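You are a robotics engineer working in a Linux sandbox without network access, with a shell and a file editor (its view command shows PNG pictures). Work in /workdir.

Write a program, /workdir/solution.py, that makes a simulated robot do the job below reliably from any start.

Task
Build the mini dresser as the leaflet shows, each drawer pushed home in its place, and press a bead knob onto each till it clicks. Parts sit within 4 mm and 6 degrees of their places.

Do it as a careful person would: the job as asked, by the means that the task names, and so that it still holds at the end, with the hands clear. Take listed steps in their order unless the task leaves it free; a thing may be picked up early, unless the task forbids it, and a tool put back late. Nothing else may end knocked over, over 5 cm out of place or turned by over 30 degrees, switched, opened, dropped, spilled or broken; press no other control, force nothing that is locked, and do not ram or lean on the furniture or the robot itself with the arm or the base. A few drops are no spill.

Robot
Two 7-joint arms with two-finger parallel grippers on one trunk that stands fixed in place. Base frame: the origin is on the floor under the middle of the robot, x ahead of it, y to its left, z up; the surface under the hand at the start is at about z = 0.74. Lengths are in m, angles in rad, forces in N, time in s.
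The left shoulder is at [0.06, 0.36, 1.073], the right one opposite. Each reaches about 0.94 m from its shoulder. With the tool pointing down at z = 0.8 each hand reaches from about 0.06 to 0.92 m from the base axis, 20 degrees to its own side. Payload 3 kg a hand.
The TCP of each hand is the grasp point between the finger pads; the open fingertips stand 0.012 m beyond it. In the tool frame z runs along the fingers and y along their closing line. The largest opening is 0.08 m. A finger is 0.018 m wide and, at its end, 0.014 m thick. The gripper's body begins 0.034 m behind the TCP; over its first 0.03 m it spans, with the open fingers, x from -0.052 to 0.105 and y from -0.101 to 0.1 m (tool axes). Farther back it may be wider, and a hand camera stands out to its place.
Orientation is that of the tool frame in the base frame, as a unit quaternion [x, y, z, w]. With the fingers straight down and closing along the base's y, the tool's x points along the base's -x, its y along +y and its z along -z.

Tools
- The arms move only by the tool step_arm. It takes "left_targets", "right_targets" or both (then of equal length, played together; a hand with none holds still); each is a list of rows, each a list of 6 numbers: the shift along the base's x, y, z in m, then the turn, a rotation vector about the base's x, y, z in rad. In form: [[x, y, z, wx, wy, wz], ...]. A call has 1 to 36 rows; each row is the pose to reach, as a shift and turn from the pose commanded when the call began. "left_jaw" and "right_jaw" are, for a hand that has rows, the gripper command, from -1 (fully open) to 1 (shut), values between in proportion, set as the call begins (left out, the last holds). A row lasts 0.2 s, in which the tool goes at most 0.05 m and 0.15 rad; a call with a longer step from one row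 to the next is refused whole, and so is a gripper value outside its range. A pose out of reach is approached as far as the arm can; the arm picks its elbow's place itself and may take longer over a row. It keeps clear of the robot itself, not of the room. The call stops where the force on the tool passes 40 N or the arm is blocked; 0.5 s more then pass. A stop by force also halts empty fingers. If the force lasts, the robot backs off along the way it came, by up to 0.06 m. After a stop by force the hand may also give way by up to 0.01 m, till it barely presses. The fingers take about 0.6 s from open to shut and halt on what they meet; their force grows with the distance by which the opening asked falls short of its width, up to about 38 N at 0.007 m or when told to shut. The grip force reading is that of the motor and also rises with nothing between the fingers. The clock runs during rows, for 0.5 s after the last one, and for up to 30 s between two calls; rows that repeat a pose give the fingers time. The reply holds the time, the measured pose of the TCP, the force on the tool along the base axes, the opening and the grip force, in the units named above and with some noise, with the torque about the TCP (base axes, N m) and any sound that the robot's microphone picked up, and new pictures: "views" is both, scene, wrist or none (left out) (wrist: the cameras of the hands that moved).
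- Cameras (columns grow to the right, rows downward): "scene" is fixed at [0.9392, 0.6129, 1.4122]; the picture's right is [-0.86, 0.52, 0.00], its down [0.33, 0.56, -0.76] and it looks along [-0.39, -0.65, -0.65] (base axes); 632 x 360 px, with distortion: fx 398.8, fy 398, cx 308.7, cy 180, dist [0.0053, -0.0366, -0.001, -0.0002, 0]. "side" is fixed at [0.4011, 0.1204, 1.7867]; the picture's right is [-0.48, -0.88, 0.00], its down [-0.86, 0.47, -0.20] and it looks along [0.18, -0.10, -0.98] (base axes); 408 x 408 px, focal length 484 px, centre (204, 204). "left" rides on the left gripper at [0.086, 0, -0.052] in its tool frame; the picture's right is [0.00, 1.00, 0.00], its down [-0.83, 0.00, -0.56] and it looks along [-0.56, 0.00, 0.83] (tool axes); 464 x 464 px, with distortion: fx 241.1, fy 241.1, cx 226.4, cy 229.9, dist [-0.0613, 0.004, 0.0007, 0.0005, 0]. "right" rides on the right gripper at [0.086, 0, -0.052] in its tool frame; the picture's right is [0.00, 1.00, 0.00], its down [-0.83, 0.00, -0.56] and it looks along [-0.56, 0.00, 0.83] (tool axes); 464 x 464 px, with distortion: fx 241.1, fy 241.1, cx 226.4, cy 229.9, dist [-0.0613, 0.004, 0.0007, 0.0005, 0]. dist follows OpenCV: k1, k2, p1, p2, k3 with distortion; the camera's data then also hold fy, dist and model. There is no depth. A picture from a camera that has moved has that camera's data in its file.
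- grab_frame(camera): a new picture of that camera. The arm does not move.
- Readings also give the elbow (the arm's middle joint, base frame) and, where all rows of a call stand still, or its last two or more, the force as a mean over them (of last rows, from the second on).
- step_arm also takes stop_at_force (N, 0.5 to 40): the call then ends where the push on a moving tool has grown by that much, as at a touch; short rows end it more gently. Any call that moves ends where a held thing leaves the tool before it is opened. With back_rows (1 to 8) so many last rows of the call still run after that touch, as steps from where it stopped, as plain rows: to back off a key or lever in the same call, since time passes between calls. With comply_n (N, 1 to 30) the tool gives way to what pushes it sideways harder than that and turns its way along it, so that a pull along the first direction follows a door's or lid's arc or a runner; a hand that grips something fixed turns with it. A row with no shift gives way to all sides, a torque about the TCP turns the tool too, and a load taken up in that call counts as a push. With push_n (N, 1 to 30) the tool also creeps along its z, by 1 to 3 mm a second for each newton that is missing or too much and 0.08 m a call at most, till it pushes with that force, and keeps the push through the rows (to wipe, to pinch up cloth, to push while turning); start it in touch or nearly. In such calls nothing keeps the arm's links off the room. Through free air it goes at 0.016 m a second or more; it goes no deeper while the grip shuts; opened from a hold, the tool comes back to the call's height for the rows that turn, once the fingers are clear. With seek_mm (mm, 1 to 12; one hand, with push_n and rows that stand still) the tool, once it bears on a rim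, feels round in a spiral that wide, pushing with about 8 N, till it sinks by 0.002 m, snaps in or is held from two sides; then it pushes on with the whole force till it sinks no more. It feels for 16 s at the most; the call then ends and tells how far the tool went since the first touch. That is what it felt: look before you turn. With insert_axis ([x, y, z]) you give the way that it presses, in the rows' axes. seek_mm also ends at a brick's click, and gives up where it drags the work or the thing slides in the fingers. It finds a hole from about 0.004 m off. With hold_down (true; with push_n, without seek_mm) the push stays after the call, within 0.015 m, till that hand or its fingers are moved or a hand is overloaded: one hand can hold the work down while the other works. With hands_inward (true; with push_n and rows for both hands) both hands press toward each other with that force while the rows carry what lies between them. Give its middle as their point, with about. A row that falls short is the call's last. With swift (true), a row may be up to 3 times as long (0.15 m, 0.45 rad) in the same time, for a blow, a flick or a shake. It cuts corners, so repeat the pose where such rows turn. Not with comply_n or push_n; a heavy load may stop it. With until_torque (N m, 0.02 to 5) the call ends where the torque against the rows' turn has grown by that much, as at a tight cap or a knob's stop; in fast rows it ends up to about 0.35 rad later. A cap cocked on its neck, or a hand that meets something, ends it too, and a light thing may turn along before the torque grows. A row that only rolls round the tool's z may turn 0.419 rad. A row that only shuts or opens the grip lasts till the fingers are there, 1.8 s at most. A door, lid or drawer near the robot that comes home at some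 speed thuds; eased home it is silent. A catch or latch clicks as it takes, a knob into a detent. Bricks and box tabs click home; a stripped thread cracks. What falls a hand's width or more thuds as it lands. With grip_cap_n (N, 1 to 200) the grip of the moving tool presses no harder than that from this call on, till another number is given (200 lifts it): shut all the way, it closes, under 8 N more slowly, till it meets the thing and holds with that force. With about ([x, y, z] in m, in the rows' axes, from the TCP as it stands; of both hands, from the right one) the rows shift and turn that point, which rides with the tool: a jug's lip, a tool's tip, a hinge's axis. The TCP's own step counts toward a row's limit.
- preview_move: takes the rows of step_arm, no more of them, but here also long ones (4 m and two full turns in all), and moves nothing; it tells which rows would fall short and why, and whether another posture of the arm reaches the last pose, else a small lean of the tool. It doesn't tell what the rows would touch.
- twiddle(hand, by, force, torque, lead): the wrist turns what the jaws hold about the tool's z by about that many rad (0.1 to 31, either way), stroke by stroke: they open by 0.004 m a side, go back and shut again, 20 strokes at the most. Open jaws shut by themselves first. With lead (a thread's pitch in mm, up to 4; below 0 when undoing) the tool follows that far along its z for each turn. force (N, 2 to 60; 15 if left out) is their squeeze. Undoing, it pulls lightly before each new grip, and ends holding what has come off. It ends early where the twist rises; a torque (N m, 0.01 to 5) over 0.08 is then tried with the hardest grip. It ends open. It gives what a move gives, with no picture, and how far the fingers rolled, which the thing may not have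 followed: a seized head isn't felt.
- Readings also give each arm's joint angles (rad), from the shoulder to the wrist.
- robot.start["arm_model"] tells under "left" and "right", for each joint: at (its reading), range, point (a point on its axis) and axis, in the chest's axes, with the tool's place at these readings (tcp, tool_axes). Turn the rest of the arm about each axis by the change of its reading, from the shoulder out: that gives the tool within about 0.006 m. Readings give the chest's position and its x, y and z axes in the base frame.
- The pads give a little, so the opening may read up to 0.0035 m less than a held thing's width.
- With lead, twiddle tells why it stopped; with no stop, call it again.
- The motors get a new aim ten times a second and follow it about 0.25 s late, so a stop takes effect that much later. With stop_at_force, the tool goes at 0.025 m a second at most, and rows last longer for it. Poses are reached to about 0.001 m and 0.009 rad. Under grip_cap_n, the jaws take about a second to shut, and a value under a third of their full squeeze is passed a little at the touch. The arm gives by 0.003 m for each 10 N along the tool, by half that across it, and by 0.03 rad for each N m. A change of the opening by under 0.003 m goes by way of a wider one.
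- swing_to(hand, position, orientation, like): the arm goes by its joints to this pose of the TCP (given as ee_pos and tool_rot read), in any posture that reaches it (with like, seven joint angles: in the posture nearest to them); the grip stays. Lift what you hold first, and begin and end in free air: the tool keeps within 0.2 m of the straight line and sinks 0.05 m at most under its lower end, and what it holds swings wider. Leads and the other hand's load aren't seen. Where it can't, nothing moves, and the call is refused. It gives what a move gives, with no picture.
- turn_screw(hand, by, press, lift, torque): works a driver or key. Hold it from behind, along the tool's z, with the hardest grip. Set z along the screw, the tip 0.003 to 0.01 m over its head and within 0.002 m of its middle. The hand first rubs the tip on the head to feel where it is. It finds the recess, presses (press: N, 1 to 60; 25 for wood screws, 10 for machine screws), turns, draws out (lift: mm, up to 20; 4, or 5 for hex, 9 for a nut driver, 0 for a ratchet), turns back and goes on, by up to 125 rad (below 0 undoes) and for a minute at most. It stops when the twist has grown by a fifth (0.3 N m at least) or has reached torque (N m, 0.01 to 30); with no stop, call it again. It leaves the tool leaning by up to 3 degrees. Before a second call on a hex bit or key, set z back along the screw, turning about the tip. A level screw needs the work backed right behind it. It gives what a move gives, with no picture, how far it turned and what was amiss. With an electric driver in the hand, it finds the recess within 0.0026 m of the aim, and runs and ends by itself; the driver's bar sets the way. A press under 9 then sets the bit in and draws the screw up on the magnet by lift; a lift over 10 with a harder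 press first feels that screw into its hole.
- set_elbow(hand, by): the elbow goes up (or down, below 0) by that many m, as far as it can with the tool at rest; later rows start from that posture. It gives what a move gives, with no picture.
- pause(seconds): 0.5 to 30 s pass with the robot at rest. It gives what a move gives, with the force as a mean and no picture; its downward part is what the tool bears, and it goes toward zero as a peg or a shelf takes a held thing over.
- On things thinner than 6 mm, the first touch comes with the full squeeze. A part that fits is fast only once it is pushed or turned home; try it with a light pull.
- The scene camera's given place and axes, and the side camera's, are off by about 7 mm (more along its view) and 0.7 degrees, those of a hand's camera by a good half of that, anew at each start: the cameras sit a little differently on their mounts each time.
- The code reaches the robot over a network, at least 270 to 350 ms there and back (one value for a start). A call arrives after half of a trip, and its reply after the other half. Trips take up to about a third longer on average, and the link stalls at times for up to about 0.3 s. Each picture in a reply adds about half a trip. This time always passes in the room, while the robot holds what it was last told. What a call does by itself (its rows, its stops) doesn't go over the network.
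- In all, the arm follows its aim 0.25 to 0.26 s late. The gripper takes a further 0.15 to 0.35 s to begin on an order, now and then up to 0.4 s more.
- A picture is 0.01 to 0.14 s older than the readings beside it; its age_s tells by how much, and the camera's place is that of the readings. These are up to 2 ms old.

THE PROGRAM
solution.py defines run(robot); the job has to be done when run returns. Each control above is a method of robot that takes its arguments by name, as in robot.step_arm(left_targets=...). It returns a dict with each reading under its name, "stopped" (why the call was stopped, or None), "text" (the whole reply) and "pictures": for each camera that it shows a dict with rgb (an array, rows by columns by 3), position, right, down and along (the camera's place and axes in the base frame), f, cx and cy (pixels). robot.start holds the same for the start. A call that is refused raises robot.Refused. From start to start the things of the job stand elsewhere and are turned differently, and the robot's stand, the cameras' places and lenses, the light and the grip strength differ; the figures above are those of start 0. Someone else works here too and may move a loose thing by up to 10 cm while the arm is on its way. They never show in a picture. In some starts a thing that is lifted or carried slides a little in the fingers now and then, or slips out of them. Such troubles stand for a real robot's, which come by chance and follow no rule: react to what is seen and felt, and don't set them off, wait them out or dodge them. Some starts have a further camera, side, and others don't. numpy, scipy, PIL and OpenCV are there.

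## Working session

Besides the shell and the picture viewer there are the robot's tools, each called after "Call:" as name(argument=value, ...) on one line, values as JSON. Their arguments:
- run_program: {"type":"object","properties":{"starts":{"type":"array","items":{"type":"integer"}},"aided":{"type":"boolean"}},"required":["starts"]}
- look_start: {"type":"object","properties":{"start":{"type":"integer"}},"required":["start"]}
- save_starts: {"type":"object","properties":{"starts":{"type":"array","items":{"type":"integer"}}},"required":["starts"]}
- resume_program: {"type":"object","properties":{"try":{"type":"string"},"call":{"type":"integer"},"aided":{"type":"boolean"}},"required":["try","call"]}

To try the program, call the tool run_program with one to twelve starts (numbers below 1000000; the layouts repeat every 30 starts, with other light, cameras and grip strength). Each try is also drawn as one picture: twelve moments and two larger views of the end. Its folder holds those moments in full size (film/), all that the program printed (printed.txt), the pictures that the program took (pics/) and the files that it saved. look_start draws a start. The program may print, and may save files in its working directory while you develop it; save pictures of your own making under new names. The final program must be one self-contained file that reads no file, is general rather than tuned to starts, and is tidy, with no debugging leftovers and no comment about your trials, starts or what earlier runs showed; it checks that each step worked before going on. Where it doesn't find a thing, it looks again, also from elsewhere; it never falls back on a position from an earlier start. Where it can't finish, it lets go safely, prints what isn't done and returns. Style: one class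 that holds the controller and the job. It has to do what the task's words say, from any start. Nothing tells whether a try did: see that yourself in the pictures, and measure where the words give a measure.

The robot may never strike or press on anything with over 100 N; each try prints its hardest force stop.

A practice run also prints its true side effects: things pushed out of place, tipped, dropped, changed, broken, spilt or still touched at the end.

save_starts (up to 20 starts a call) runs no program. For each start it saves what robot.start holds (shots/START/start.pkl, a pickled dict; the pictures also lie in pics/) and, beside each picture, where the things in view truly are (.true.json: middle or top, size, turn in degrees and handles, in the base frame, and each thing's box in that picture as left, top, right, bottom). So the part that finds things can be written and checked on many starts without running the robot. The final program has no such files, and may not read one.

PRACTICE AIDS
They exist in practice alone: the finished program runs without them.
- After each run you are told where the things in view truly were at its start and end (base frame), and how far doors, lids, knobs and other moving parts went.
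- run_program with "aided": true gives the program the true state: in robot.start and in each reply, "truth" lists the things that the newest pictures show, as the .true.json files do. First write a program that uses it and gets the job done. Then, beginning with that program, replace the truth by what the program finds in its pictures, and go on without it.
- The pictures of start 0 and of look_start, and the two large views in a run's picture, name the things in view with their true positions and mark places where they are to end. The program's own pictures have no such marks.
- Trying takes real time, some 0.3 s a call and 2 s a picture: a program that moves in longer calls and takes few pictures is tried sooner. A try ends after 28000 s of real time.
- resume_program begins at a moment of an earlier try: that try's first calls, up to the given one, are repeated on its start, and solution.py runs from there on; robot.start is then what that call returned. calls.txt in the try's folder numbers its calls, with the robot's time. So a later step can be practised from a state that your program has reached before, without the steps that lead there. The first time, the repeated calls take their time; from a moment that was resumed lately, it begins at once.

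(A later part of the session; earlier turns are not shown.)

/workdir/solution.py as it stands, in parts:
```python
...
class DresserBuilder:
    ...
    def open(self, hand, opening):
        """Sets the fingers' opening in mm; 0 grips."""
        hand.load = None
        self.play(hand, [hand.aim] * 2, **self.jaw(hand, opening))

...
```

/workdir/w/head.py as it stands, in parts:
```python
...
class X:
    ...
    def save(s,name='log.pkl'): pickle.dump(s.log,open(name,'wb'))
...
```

Call:
run_program(starts=[308,309,311,313,314,316,317,318,319,321,322,323])

```text
start 308: the program ran to its end; ended at 1124 s after 709 calls; force stops 0; side effects: none; picture: runs/046_start308/film.png
truly, at the start (base frame, m): side panel middle [0.76, 0.332, 0.805], turned 0.0 degrees; middle panel middle [0.76, 0.285, 0.805], turned 0.0 degrees; side panel middle [0.76, 0.238, 0.805], turned -180.0 degrees; wide panel middle [0.67, 0.285, 0.805], turned -90.0 degrees; card shelf middle [0.75, 0.43, 0.759], turned -90.0 degrees; card shelf middle [0.625, 0.43, 0.759], turned -90.0 degrees; dresser top middle [0.584, 0.188, 0.761], turned -87.0 degrees; card drawer middle [0.618, -0.15, 0.769], turned -90.0 degrees; card drawer middle [0.743, -0.06, 0.769], turned -90.0 degrees; card drawer middle [0.618, -0.06, 0.769], turned -90.0 degrees; card drawer middle [0.743, -0.15, 0.769], turned -90.0 degrees; bead knob middle [0.761, -0.24, 0.756], turned -90.0 degrees; bead knob middle [0.701, -0.24, 0.756], turned -90.0 degrees; bead knob middle [0.641, -0.24, 0.756], turned -90.0 degrees; bead knob middle [0.581, -0.24, 0.756], turned -90.0 degrees; mini dresser board middle [0.665, 0.095, 0.75], turned -90.0 degrees
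truly, at the end (base frame, m): side panel middle [0.731, 0.153, 0.809], turned 0.0 degrees; middle panel middle [0.731, 0.095, 0.809], turned 0.0 degrees; side panel middle [0.731, 0.036, 0.809], turned 180.0 degrees; wide panel middle [0.778, 0.095, 0.809], turned -90.0 degrees; card shelf middle [0.733, 0.126, 0.812], turned -89.0 degrees; card shelf middle [0.734, 0.064, 0.812], turned -91.0 degrees; dresser top middle [0.737, 0.095, 0.872], turned -90.0 degrees; card drawer middle [0.729, 0.125, 0.787], turned -90.0 degrees; card drawer middle [0.729, 0.064, 0.787], turned -90.0 degrees; card drawer middle [0.73, 0.125, 0.836], turned -90.0 degrees; card drawer middle [0.731, 0.065, 0.836], turned -90.0 degrees; bead knob middle [0.683, 0.125, 0.836], turned -90.0 degrees; bead knob middle [0.684, 0.065, 0.836], turned -90.0 degrees; bead knob middle [0.682, 0.064, 0.787], turned -90.0 degrees; bead knob middle [0.682, 0.125, 0.787], turned -90.0 degrees; mini dresser board middle [0.665, 0.095, 0.75], turned -90.0 degrees
The dresser is built.

start 309: the program ran to its end; ended at 1127 s after 735 calls; force stops 0; side effects: none; picture: runs/046_start309/film.png
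truly, at the start (base frame, m): side panel middle [0.61, 0.232, 0.805], turned 0.0 degrees; middle panel middle [0.61, 0.185, 0.805], turned 0.0 degrees; side panel middle [0.61, 0.138, 0.805], turned -180.0 degrees; wide panel middle [0.52, 0.185, 0.805], turned -90.0 degrees; card shelf middle [0.6, 0.33, 0.759], turned -90.0 degrees; card shelf middle [0.475, 0.33, 0.759], turned -90.0 degrees; dresser top middle [0.434, 0.052, 0.761], turned -96.0 degrees; card drawer middle [0.468, -0.25, 0.769], turned -90.0 degrees; card drawer middle [0.593, -0.16, 0.769], turned -90.0 degrees; card drawer middle [0.468, -0.16, 0.769], turned -90.0 degrees; card drawer middle [0.593, -0.25, 0.769], turned -90.0 degrees; bead knob middle [0.611, -0.34, 0.756], turned -90.0 degrees; bead knob middle [0.551, -0.34, 0.756], turned -90.0 degrees; bead knob middle [0.491, -0.34, 0.756], turned -90.0 degrees; bead knob middle [0.431, -0.34, 0.756], turned -90.0 degrees; grooved plinth middle [0.585, -0.005, 0.757], turned -90.0 degrees
truly, at the end (base frame, m): side panel middle [0.581, 0.054, 0.809], turned 0.0 degrees; middle panel middle [0.581, -0.004, 0.809], turned 0.0 degrees; side panel middle [0.581, -0.062, 0.809], turned -180.0 degrees; wide panel middle [0.628, -0.004, 0.809], turned -90.0 degrees; card shelf middle [0.583, 0.027, 0.812], turned -91.0 degrees; card shelf middle [0.584, -0.034, 0.813], turned 90.0 degrees; dresser top middle [0.587, -0.004, 0.872], turned -90.0 degrees; card drawer middle [0.579, 0.026, 0.787], turned -90.0 degrees; card drawer middle [0.579, -0.035, 0.787], turned -90.0 degrees; card drawer middle [0.58, 0.027, 0.836], turned -91.0 degrees; card drawer middle [0.581, -0.035, 0.836], turned -90.0 degrees; bead knob middle [0.534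, -0.034, 0.836], turned -90.0 degrees; bead knob middle [0.532, -0.035, 0.787], turned -90.0 degrees; bead knob middle [0.533, 0.028, 0.836], turned -91.0 degrees; bead knob middle [0.532, 0.026, 0.787], turned -90.0 degrees; mini dresser board middle [0.515, -0.005, 0.75], turned -90.0 degrees
The dresser is built.

start 311: the program ran to its end; ended at 1167 s after 736 calls; force stops 0; side effects: none; picture: runs/046_start311/film.png
truly, at the start (base frame, m): side panel middle [0.76, 0.332, 0.805], turned 0.0 degrees; middle panel middle [0.76, 0.285, 0.805], turned 0.0 degrees; side panel middle [0.76, 0.238, 0.805], turned -180.0 degrees; wide panel middle [0.67, 0.285, 0.805], turned -90.0 degrees; card shelf middle [0.75, 0.43, 0.759], turned -90.0 degrees; card shelf middle [0.625, 0.43, 0.759], turned -90.0 degrees; dresser top middle [0.545, 0.229, 0.761], turned 78.0 degrees; card drawer middle [0.618, -0.15, 0.769], turned -90.0 degrees; card drawer middle [0.743, -0.06, 0.769], turned -90.0 degrees; card drawer middle [0.618, -0.06, 0.769], turned -90.0 degrees; card drawer middle [0.743, -0.15, 0.769], turned -90.0 degrees; bead knob middle [0.761, -0.24, 0.756], turned -90.0 degrees; bead knob middle [0.701, -0.24, 0.756], turned -90.0 degrees; bead knob middle [0.641, -0.24, 0.756], turned -90.0 degrees; bead knob middle [0.581, -0.24, 0.756], turned -90.0 degrees; mini dresser board middle [0.665, 0.095, 0.75], turned -90.0 degrees
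truly, at the end (base frame, m): side panel middle [0.731, 0.153, 0.809], turned 0.0 degrees; middle panel middle [0.731, 0.095, 0.809], turned 0.0 degrees; side panel middle [0.731, 0.037, 0.809], turned -180.0 degrees; wide panel middle [0.778, 0.095, 0.809], turned -90.0 degrees; card shelf middle [0.733, 0.126, 0.812], turned -89.0 degrees; card shelf middle [0.734, 0.065, 0.812], turned -90.0 degrees; dresser top middle [0.737, 0.095, 0.872], turned -90.0 degrees; card drawer middle [0.729, 0.125, 0.787], turned -90.0 degrees; card drawer middle [0.729, 0.065, 0.787], turned -89.0 degrees; card drawer middle [0.73, 0.127, 0.836], turned -90.0 degrees; card drawer middle [0.731, 0.065, 0.836], turned -90.0 degrees; bead knob middle [0.682, 0.065, 0.787], turned -89.0 degrees; bead knob middle [0.684, 0.065, 0.836], turned -90.0 degrees; bead knob middle [0.684, 0.127, 0.836], turned -90.0 degrees; bead knob middle [0.682, 0.125, 0.787], turned -90.0 degrees; mini dresser board middle [0.665, 0.095, 0.75], turned -90.0 degrees
The dresser is built.

start 313: the program ran to its end; ended at 1170 s after 724 calls; force stops 0; side effects: none; picture: runs/046_start313/film.png
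truly, at the start (base frame, m): side panel middle [0.61, 0.182, 0.805], turned 0.0 degrees; middle panel middle [0.61, 0.135, 0.805], turned 0.0 degrees; side panel middle [0.61, 0.088, 0.805], turned -180.0 degrees; wide panel middle [0.52, 0.135, 0.805], turned -90.0 degrees; card shelf middle [0.6, 0.28, 0.759], turned -90.0 degrees; card shelf middle [0.475, 0.28, 0.759], turned -90.0 degrees; dresser top middle [0.422, 0.135, 0.761], turned -90.0 degrees; card drawer middle [0.468, -0.3, 0.769], turned -90.0 degrees; card drawer middle [0.593, -0.21, 0.769], turned -90.0 degrees; card drawer middle [0.468, -0.21, 0.769], turned -90.0 degrees; card drawer middle [0.593, -0.3, 0.769], turned -90.0 degrees; bead knob middle [0.612, -0.39, 0.756], turned -90.0 degrees; bead knob middle [0.552, -0.39, 0.756], turned -90.0 degrees; bead knob middle [0.492, -0.39, 0.756], turned -90.0 degrees; bead knob middle [0.432, -0.39, 0.756], turned -90.0 degrees; grooved plinth middle [0.585, -0.055, 0.757], turned -90.0 degrees
truly, at the end (base frame, m): side panel middle [0.581, 0.004, 0.809], turned 0.0 degrees; middle panel middle [0.581, -0.054, 0.809], turned 0.0 degrees; side panel middle [0.581, -0.112, 0.809], turned -180.0 degrees; wide panel middle [0.628, -0.054, 0.809], turned -90.0 degrees; card shelf middle [0.583, -0.023, 0.812], turned -90.0 degrees; card shelf middle [0.584, -0.085, 0.813], turned 90.0 degrees; dresser top middle [0.587, -0.054, 0.872], turned -90.0 degrees; card drawer middle [0.579, -0.024, 0.787], turned -90.0 degrees; card drawer middle [0.579, -0.086, 0.787], turned -90.0 degrees; card drawer middle [0.58, -0.023, 0.836], turned -91.0 degrees; card drawer middle [0.581, -0.083, 0.836], turned -90.0 degrees; bead knob middle [0.534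, -0.083, 0.836], turned -90.0 degrees; bead knob middle [0.532, -0.086, 0.787], turned -90.0 degrees; bead knob middle [0.533, -0.023, 0.836], turned -91.0 degrees; bead knob middle [0.532, -0.024, 0.787], turned -90.0 degrees; mini dresser board middle [0.515, -0.055, 0.75], turned -90.0 degrees
The dresser is built.

start 314: the program ran to its end; ended at 1131 s after 703 calls; force stops 0; side effects: none; picture: runs/046_start314/film.png
truly, at the start (base frame, m): side panel middle [0.61, 0.232, 0.805], turned 0.0 degrees; middle panel middle [0.61, 0.185, 0.805], turned 0.0 degrees; side panel middle [0.61, 0.138, 0.805], turned -180.0 degrees; wide panel middle [0.52, 0.185, 0.805], turned -90.0 degrees; card shelf middle [0.6, 0.33, 0.759], turned -90.0 degrees; card shelf middle [0.475, 0.33, 0.759], turned -90.0 degrees; dresser top middle [0.422, 0.185, 0.761], turned -90.0 degrees; card drawer middle [0.468, -0.25, 0.769], turned -90.0 degrees; card drawer middle [0.593, -0.16, 0.769], turned -90.0 degrees; card drawer middle [0.468, -0.16, 0.769], turned -90.0 degrees; card drawer middle [0.593, -0.25, 0.769], turned -90.0 degrees; bead knob middle [0.612, -0.34, 0.756], turned -90.0 degrees; bead knob middle [0.552, -0.34, 0.756], turned -90.0 degrees; bead knob middle [0.492, -0.34, 0.756], turned -90.0 degrees; bead knob middle [0.432, -0.34, 0.756], turned -90.0 degrees; grooved plinth middle [0.585, -0.005, 0.757], turned -90.0 degrees
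truly, at the end (base frame, m): side panel middle [0.581, 0.053, 0.809], turned 0.0 degrees; middle panel middle [0.581, -0.005, 0.809], turned 0.0 degrees; side panel middle [0.581, -0.063, 0.809], turned -180.0 degrees; wide panel middle [0.628, -0.005, 0.809], turned -90.0 degrees; card shelf middle [0.583, 0.026, 0.812], turned -90.0 degrees; card shelf middle [0.583, -0.036, 0.812], turned 90.0 degrees; dresser top middle [0.587, -0.005, 0.872], turned -90.0 degrees; card drawer middle [0.579, 0.026, 0.787], turned -90.0 degrees; card drawer middle [0.579, -0.036, 0.787], turned -90.0 degrees; card drawer middle [0.58, 0.026, 0.836], turned -90.0 degrees; card drawer middle [0.58, -0.036, 0.836], turned -90.0 degrees; bead knob middle [0.533, 0.026, 0.836], turned -90.0 degrees; bead knob middle [0.533, -0.036, 0.836], turned -90.0 degrees; bead knob middle [0.532, -0.036, 0.787], turned -90.0 degrees; bead knob middle [0.532, 0.026, 0.787], turned -90.0 degrees; mini dresser board middle [0.515, -0.005, 0.75], turned -90.0 degrees
The dresser is built.

start 316: the program ran to its end; ended at 1145 s after 740 calls; force stops 0; side effects: none; picture: runs/046_start316/film.png
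truly, at the start (base frame, m): side panel middle [0.61, 0.332, 0.805], turned 0.0 degrees; middle panel middle [0.61, 0.285, 0.805], turned 0.0 degrees; side panel middle [0.61, 0.238, 0.805], turned -180.0 degrees; wide panel middle [0.52, 0.285, 0.805], turned -90.0 degrees; card shelf middle [0.6, 0.43, 0.759], turned -90.0 degrees; card shelf middle [0.475, 0.43, 0.759], turned -90.0 degrees; dresser top middle [0.415, 0.246, 0.761], turned -129.0 degrees; card drawer middle [0.468, -0.15, 0.769], turned -90.0 degrees; card drawer middle [0.593, -0.06, 0.769], turned -90.0 degrees; card drawer middle [0.468, -0.06, 0.769], turned -90.0 degrees; card drawer middle [0.593, -0.15, 0.769], turned -90.0 degrees; bead knob middle [0.612, -0.24, 0.756], turned -90.0 degrees; bead knob middle [0.552, -0.24, 0.756], turned -90.0 degrees; bead knob middle [0.492, -0.24, 0.756], turned -90.0 degrees; bead knob middle [0.432, -0.24, 0.756], turned -90.0 degrees; grooved plinth middle [0.585, 0.095, 0.757], turned -90.0 degrees
truly, at the end (base frame, m): side panel middle [0.581, 0.153, 0.809], turned 0.0 degrees; middle panel middle [0.581, 0.096, 0.809], turned 0.0 degrees; side panel middle [0.581, 0.038, 0.809], turned -180.0 degrees; wide panel middle [0.628, 0.096, 0.809], turned -90.0 degrees; card shelf middle [0.583, 0.126, 0.812], turned -90.0 degrees; card shelf middle [0.583, 0.065, 0.812], turned 90.0 degrees; dresser top middle [0.586, 0.095, 0.872], turned -90.0 degrees; card drawer middle [0.579, 0.126, 0.787], turned -90.0 degrees; card drawer middle [0.579, 0.066, 0.787], turned -90.0 degrees; card drawer middle [0.58, 0.126, 0.836], turned -90.0 degrees; card drawer middle [0.58, 0.066, 0.836], turned -90.0 degrees; bead knob middle [0.532, 0.065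, 0.787], turned -90.0 degrees; bead knob middle [0.533, 0.066, 0.836], turned -90.0 degrees; bead knob middle [0.533, 0.126, 0.836], turned -90.0 degrees; bead knob middle [0.532, 0.126, 0.787], turned -90.0 degrees; mini dresser board middle [0.515, 0.095, 0.75], turned -90.0 degrees
The dresser is built.

start 317: the program ran to its end; ended at 1202 s after 746 calls; force stops 0; side effects: none; picture: runs/046_start317/film.png
truly, at the start (base frame, m): side panel middle [0.71, 0.282, 0.805], turned 0.0 degrees; middle panel middle [0.71, 0.235, 0.805], turned 0.0 degrees; side panel middle [0.71, 0.188, 0.805], turned -180.0 degrees; wide panel middle [0.62, 0.235, 0.805], turned -90.0 degrees; card shelf middle [0.7, 0.38, 0.759], turned -90.0 degrees; card shelf middle [0.575, 0.38, 0.759], turned -90.0 degrees; dresser top middle [0.509, 0.191, 0.761], turned 31.0 degrees; card drawer middle [0.568, -0.2, 0.769], turned -90.0 degrees; card drawer middle [0.693, -0.11, 0.769], turned -90.0 degrees; card drawer middle [0.568, -0.11, 0.769], turned -90.0 degrees; card drawer middle [0.693, -0.2, 0.769], turned -90.0 degrees; bead knob middle [0.712, -0.29, 0.756], turned -90.0 degrees; bead knob middle [0.652, -0.29, 0.756], turned -90.0 degrees; bead knob middle [0.592, -0.29, 0.756], turned -90.0 degrees; bead knob middle [0.532, -0.29, 0.756], turned -90.0 degrees; mini dresser board middle [0.615, 0.045, 0.75], turned -90.0 degrees
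truly, at the end (base frame, m): side panel middle [0.681, 0.104, 0.809], turned 0.0 degrees; middle panel middle [0.681, 0.046, 0.809], turned 0.0 degrees; side panel middle [0.681, -0.013, 0.809], turned -180.0 degrees; wide panel middle [0.728, 0.046, 0.809], turned -90.0 degrees; card shelf middle [0.683, 0.077, 0.812], turned -91.0 degrees; card shelf middle [0.684, 0.015, 0.813], turned -90.0 degrees; dresser top middle [0.687, 0.046, 0.872], turned -90.0 degrees; card drawer middle [0.679, 0.076, 0.787], turned -90.0 degrees; card drawer middle [0.679, 0.016, 0.787], turned -90.0 degrees; card drawer middle [0.68, 0.077, 0.836], turned -90.0 degrees; card drawer middle [0.681, 0.015, 0.836], turned -90.0 degrees; bead knob middle [0.634, 0.015, 0.836], turned -90.0 degrees; bead knob middle [0.632, 0.076, 0.787], turned -90.0 degrees; bead knob middle [0.634, 0.077, 0.836], turned -90.0 degrees; bead knob middle [0.632, 0.016, 0.787], turned -90.0 degrees; mini dresser board middle [0.615, 0.045, 0.75], turned -90.0 degrees
The dresser is built.

start 318: the program ran to its end; ended at 1083 s after 712 calls; force stops 0; side effects: none; picture: runs/046_start318/film.png
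truly, at the start (base frame, m): side panel middle [0.66, 0.282, 0.805], turned 0.0 degrees; middle panel middle [0.66, 0.235, 0.805], turned 0.0 degrees; side panel middle [0.66, 0.188, 0.805], turned -180.0 degrees; wide panel middle [0.57, 0.235, 0.805], turned -90.0 degrees; card shelf middle [0.65, 0.38, 0.759], turned -90.0 degrees; card shelf middle [0.525, 0.38, 0.759], turned -90.0 degrees; dresser top middle [0.472, 0.235, 0.761], turned -90.0 degrees; card drawer middle [0.518, -0.2, 0.769], turned -90.0 degrees; card drawer middle [0.643, -0.11, 0.769], turned -90.0 degrees; card drawer middle [0.518, -0.11, 0.769], turned -90.0 degrees; card drawer middle [0.643, -0.2, 0.769], turned -90.0 degrees; bead knob middle [0.662, -0.29, 0.756], turned -90.0 degrees; bead knob middle [0.602, -0.29, 0.756], turned -90.0 degrees; bead knob middle [0.542, -0.29, 0.756], turned -90.0 degrees; bead knob middle [0.482, -0.29, 0.756], turned -90.0 degrees; mini dresser leaflet middle [0.866, -0.032, 0.873], turned -91.0 degrees
truly, at the end (base frame, m): side panel middle [0.631, 0.104, 0.809], turned 0.0 degrees; middle panel middle [0.631, 0.045, 0.809], turned 0.0 degrees; side panel middle [0.631, -0.013, 0.809], turned 180.0 degrees; wide panel middle [0.678, 0.046, 0.809], turned -90.0 degrees; card shelf middle [0.633, 0.077, 0.812], turned -90.0 degrees; card shelf middle [0.633, 0.015, 0.812], turned -90.0 degrees; dresser top middle [0.636, 0.046, 0.872], turned -90.0 degrees; card drawer middle [0.629, 0.076, 0.787], turned -90.0 degrees; card drawer middle [0.629, 0.015, 0.787], turned -90.0 degrees; card drawer middle [0.63, 0.077, 0.836], turned -90.0 degrees; card drawer middle [0.63, 0.015, 0.836], turned -90.0 degrees; bead knob middle [0.583,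 0.015, 0.836], turned -90.0 degrees; bead knob middle [0.583, 0.077, 0.836], turned -90.0 degrees; bead knob middle [0.582, 0.015, 0.787], turned -90.0 degrees; bead knob middle [0.582, 0.076, 0.787], turned -90.0 degrees; mini dresser board middle [0.565, 0.045, 0.75], turned -90.0 degrees
right shelf: the right shelf slipped out of the fingers
The dresser is built.

start 319: the program ran to its end; ended at 1157 s after 736 calls; force stops 0; side effects: none; picture: runs/046_start319/film.png
truly, at the start (base frame, m): side panel middle [0.56, 0.282, 0.805], turned 0.0 degrees; middle panel middle [0.56, 0.235, 0.805], turned 0.0 degrees; side panel middle [0.56, 0.188, 0.805], turned -180.0 degrees; wide panel middle [0.47, 0.235, 0.805], turned -90.0 degrees; card shelf middle [0.55, 0.38, 0.759], turned -90.0 degrees; card shelf middle [0.425, 0.38, 0.759], turned -90.0 degrees; dresser top middle [0.372, 0.235, 0.761], turned -90.0 degrees; card drawer middle [0.418, -0.2, 0.769], turned -90.0 degrees; card drawer middle [0.543, -0.11, 0.769], turned -90.0 degrees; card drawer middle [0.418, -0.11, 0.769], turned -90.0 degrees; card drawer middle [0.543, -0.2, 0.769], turned -90.0 degrees; bead knob middle [0.561, -0.29, 0.756], turned -90.0 degrees; bead knob middle [0.501, -0.29, 0.756], turned -90.0 degrees; bead knob middle [0.441, -0.29, 0.756], turned -90.0 degrees; bead knob middle [0.381, -0.29, 0.756], turned -90.0 degrees; grooved plinth middle [0.535, 0.045, 0.757], turned -90.0 degrees
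truly, at the end (base frame, m): side panel middle [0.531, 0.104, 0.809], turned 0.0 degrees; middle panel middle [0.531, 0.045, 0.809], turned 0.0 degrees; side panel middle [0.531, -0.013, 0.809], turned 180.0 degrees; wide panel middle [0.578, 0.046, 0.809], turned -90.0 degrees; card shelf middle [0.532, 0.076, 0.812], turned -90.0 degrees; card shelf middle [0.534, 0.015, 0.812], turned 90.0 degrees; dresser top middle [0.536, 0.045, 0.872], turned -90.0 degrees; card drawer middle [0.529, 0.076, 0.787], turned -90.0 degrees; card drawer middle [0.529, 0.014, 0.787], turned -90.0 degrees; card drawer middle [0.53, 0.076, 0.836], turned -90.0 degrees; card drawer middle [0.53, 0.015, 0.836], turned -90.0 degrees; bead knob middle [0.483, 0.076, 0.836], turned -90.0 degrees; bead knob middle [0.483, 0.076, 0.787], turned -90.0 degrees; bead knob middle [0.484, 0.015, 0.836], turned -90.0 degrees; bead knob middle [0.482, 0.014, 0.787], turned -90.0 degrees; mini dresser board middle [0.465, 0.045, 0.75], turned -90.0 degrees
pink knob: the pink knob lay where it could not be gripped
The dresser is built.

start 321: the program ran to its end; ended at 1175 s after 759 calls; force stops 0; side effects: none; picture: runs/046_start321/film.png
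truly, at the start (base frame, m): side panel middle [0.76, 0.182, 0.805], turned 0.0 degrees; middle panel middle [0.76, 0.135, 0.805], turned 0.0 degrees; side panel middle [0.76, 0.088, 0.805], turned -180.0 degrees; wide panel middle [0.67, 0.135, 0.805], turned -90.0 degrees; card shelf middle [0.75, 0.28, 0.759], turned -90.0 degrees; card shelf middle [0.625, 0.28, 0.759], turned -90.0 degrees; dresser top middle [0.551, 0.151, 0.761], turned -103.0 degrees; card drawer middle [0.618, -0.3, 0.769], turned -90.0 degrees; card drawer middle [0.743, -0.21, 0.769], turned -90.0 degrees; card drawer middle [0.618, -0.21, 0.769], turned -90.0 degrees; card drawer middle [0.743, -0.3, 0.769], turned -90.0 degrees; bead knob middle [0.762, -0.39, 0.756], turned -90.0 degrees; bead knob middle [0.702, -0.39, 0.756], turned -90.0 degrees; bead knob middle [0.642, -0.39, 0.756], turned -90.0 degrees; bead knob middle [0.582, -0.39, 0.756], turned -90.0 degrees; mini dresser board middle [0.665, -0.055, 0.75], turned -90.0 degrees
truly, at the end (base frame, m): side panel middle [0.731, 0.004, 0.809], turned 0.0 degrees; middle panel middle [0.731, -0.055, 0.809], turned 0.0 degrees; side panel middle [0.731, -0.112, 0.809], turned -180.0 degrees; wide panel middle [0.778, -0.054, 0.809], turned -90.0 degrees; card shelf middle [0.733, -0.023, 0.812], turned -90.0 degrees; card shelf middle [0.733, -0.085, 0.812], turned -90.0 degrees; dresser top middle [0.737, -0.054, 0.872], turned -90.0 degrees; card drawer middle [0.73, -0.025, 0.787], turned -90.0 degrees; card drawer middle [0.73, -0.085, 0.787], turned -90.0 degrees; card drawer middle [0.73, -0.023, 0.836], turned -90.0 degrees; card drawer middle [0.73, -0.085, 0.836], turned -90.0 degrees; bead knob middle [0.683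, -0.085, 0.787], turned -90.0 degrees; bead knob middle [0.683, -0.023, 0.836], turned -90.0 degrees; bead knob middle [0.684, -0.085, 0.836], turned -90.0 degrees; bead knob middle [0.683, -0.025, 0.787], turned -90.0 degrees; mini dresser board middle [0.665, -0.055, 0.75], turned -90.0 degrees
The dresser is built.

start 322: the program ran to its end; ended at 1092 s after 700 calls; force stops 0; side effects: none; picture: runs/046_start322/film.png
truly, at the start (base frame, m): side panel middle [0.56, 0.282, 0.805], turned 0.0 degrees; middle panel middle [0.56, 0.235, 0.805], turned 0.0 degrees; side panel middle [0.56, 0.188, 0.805], turned -180.0 degrees; wide panel middle [0.47, 0.235, 0.805], turned -90.0 degrees; card shelf middle [0.55, 0.38, 0.759], turned -90.0 degrees; card shelf middle [0.425, 0.38, 0.759], turned -90.0 degrees; dresser top middle [0.411, 0.016, 0.761], turned -94.0 degrees; card drawer middle [0.418, -0.2, 0.769], turned -90.0 degrees; card drawer middle [0.543, -0.11, 0.769], turned -90.0 degrees; card drawer middle [0.418, -0.11, 0.769], turned -90.0 degrees; card drawer middle [0.543, -0.2, 0.769], turned -90.0 degrees; bead knob middle [0.562, -0.29, 0.756], turned -90.0 degrees; bead knob middle [0.502, -0.29, 0.756], turned -90.0 degrees; bead knob middle [0.442, -0.29, 0.756], turned -90.0 degrees; bead knob middle [0.382, -0.29, 0.756], turned -90.0 degrees; grooved plinth middle [0.535, 0.045, 0.757], turned -90.0 degrees
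truly, at the end (base frame, m): side panel middle [0.531, 0.103, 0.809], turned 0.0 degrees; middle panel middle [0.531, 0.045, 0.809], turned 0.0 degrees; side panel middle [0.531, -0.013, 0.809], turned -180.0 degrees; wide panel middle [0.578, 0.045, 0.809], turned -90.0 degrees; card shelf middle [0.533, 0.075, 0.812], turned -90.0 degrees; card shelf middle [0.533, 0.014, 0.812], turned 90.0 degrees; dresser top middle [0.537, 0.045, 0.872], turned -90.0 degrees; card drawer middle [0.529, 0.075, 0.787], turned -90.0 degrees; card drawer middle [0.529, 0.015, 0.787], turned -90.0 degrees; card drawer middle [0.53, 0.076, 0.836], turned -90.0 degrees; card drawer middle [0.531, 0.015, 0.836], turned -90.0 degrees; bead knob middle [0.484, 0.015, 0.836], turned -90.0 degrees; bead knob middle [0.482, 0.075, 0.787], turned -90.0 degrees; bead knob middle [0.483, 0.076, 0.836], turned -90.0 degrees; bead knob middle [0.482, 0.015, 0.787], turned -90.0 degrees; mini dresser board middle [0.465, 0.045, 0.75], turned -90.0 degrees
The dresser is built.

start 323: the program ran to its end; ended at 1202 s after 758 calls; force stops 0; side effects: none; picture: runs/046_start323/film.png
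truly, at the start (base frame, m): side panel middle [0.71, 0.282, 0.805], turned 0.0 degrees; middle panel middle [0.71, 0.235, 0.805], turned 0.0 degrees; side panel middle [0.71, 0.188, 0.805], turned -180.0 degrees; wide panel middle [0.62, 0.235, 0.805], turned -90.0 degrees; card shelf middle [0.7, 0.38, 0.759], turned -90.0 degrees; card shelf middle [0.575, 0.38, 0.759], turned -90.0 degrees; dresser top middle [0.492, 0.251, 0.761], turned -80.0 degrees; card drawer middle [0.568, -0.2, 0.769], turned -90.0 degrees; card drawer middle [0.693, -0.11, 0.769], turned -90.0 degrees; card drawer middle [0.568, -0.11, 0.769], turned -90.0 degrees; card drawer middle [0.693, -0.2, 0.769], turned -90.0 degrees; bead knob middle [0.712, -0.29, 0.756], turned -90.0 degrees; bead knob middle [0.652, -0.29, 0.756], turned -90.0 degrees; bead knob middle [0.592, -0.29, 0.756], turned -90.0 degrees; bead knob middle [0.532, -0.29, 0.756], turned -90.0 degrees; mini dresser board middle [0.615, 0.045, 0.75], turned -90.0 degrees
truly, at the end (base frame, m): side panel middle [0.681, 0.103, 0.809], turned 0.0 degrees; middle panel middle [0.681, 0.045, 0.809], turned 0.0 degrees; side panel middle [0.681, -0.013, 0.809], turned -180.0 degrees; wide panel middle [0.728, 0.045, 0.809], turned -90.0 degrees; card shelf middle [0.683, 0.076, 0.812], turned -90.0 degrees; card shelf middle [0.683, 0.014, 0.812], turned 90.0 degrees; dresser top middle [0.687, 0.044, 0.872], turned -90.0 degrees; card drawer middle [0.679, 0.075, 0.787], turned -90.0 degrees; card drawer middle [0.679, 0.014, 0.787], turned -90.0 degrees; card drawer middle [0.68, 0.075, 0.836], turned -90.0 degrees; card drawer middle [0.68, 0.015, 0.836], turned -90.0 degrees; bead knob middle [0.633, 0.075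, 0.836], turned -90.0 degrees; bead knob middle [0.633, 0.014, 0.787], turned -90.0 degrees; bead knob middle [0.633, 0.015, 0.836], turned -90.0 degrees; bead knob middle [0.632, 0.075, 0.787], turned -90.0 degrees; mini dresser board middle [0.615, 0.045, 0.75], turned -90.0 degrees
pink drawer: the pink drawer has slid in the fingers
The dresser is built.
```

```bash
cd /workdir && python - <<'E'
import glob
from PIL import Image, ImageDraw
W=Image.new('RGB',(6*200,4*120))
for i,d in enumerate(sorted(glob.glob('runs/04[56]_start*'))):
    f=sorted(glob.glob(d+'/pics/*_left.png'))[-1]
    im=Image.open(f).convert('RGB').point(lambda v:int(255*(v/255)**0.65)).crop((0,0,350,210)).resize((200,120),Image.LANCZOS)
    ImageDraw.Draw(im).text((2,108),d[-3:],fill=(255,0,0)); W.paste(im,(i%6*200,i//6*120))
W.save('w/o.png')
E
cmp solution.py runs/046_start323/solution.py && cmp solution.py runs/045_start294/solution.py && echo same
```

```text
same
```

View /workdir/w/o.png

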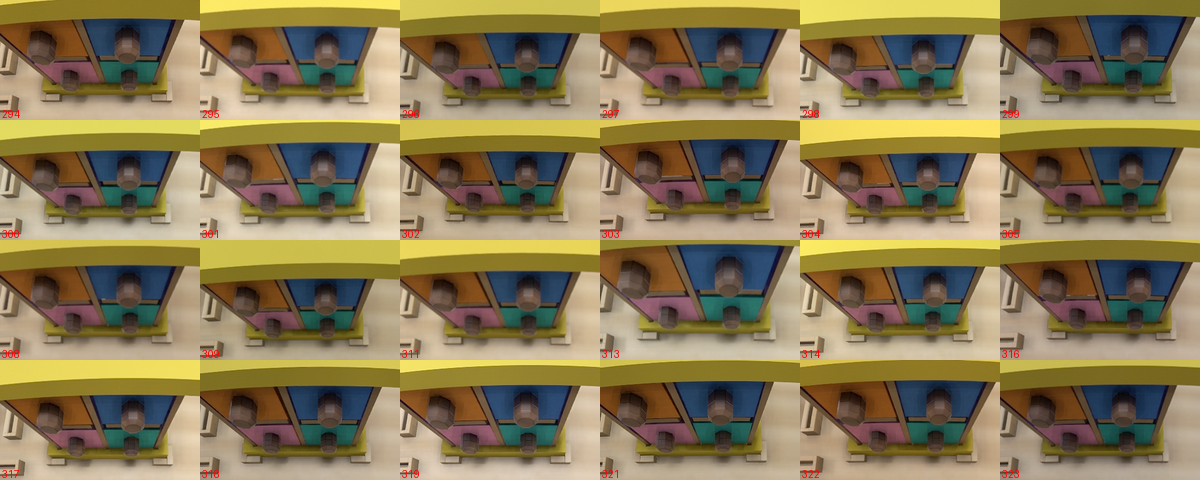

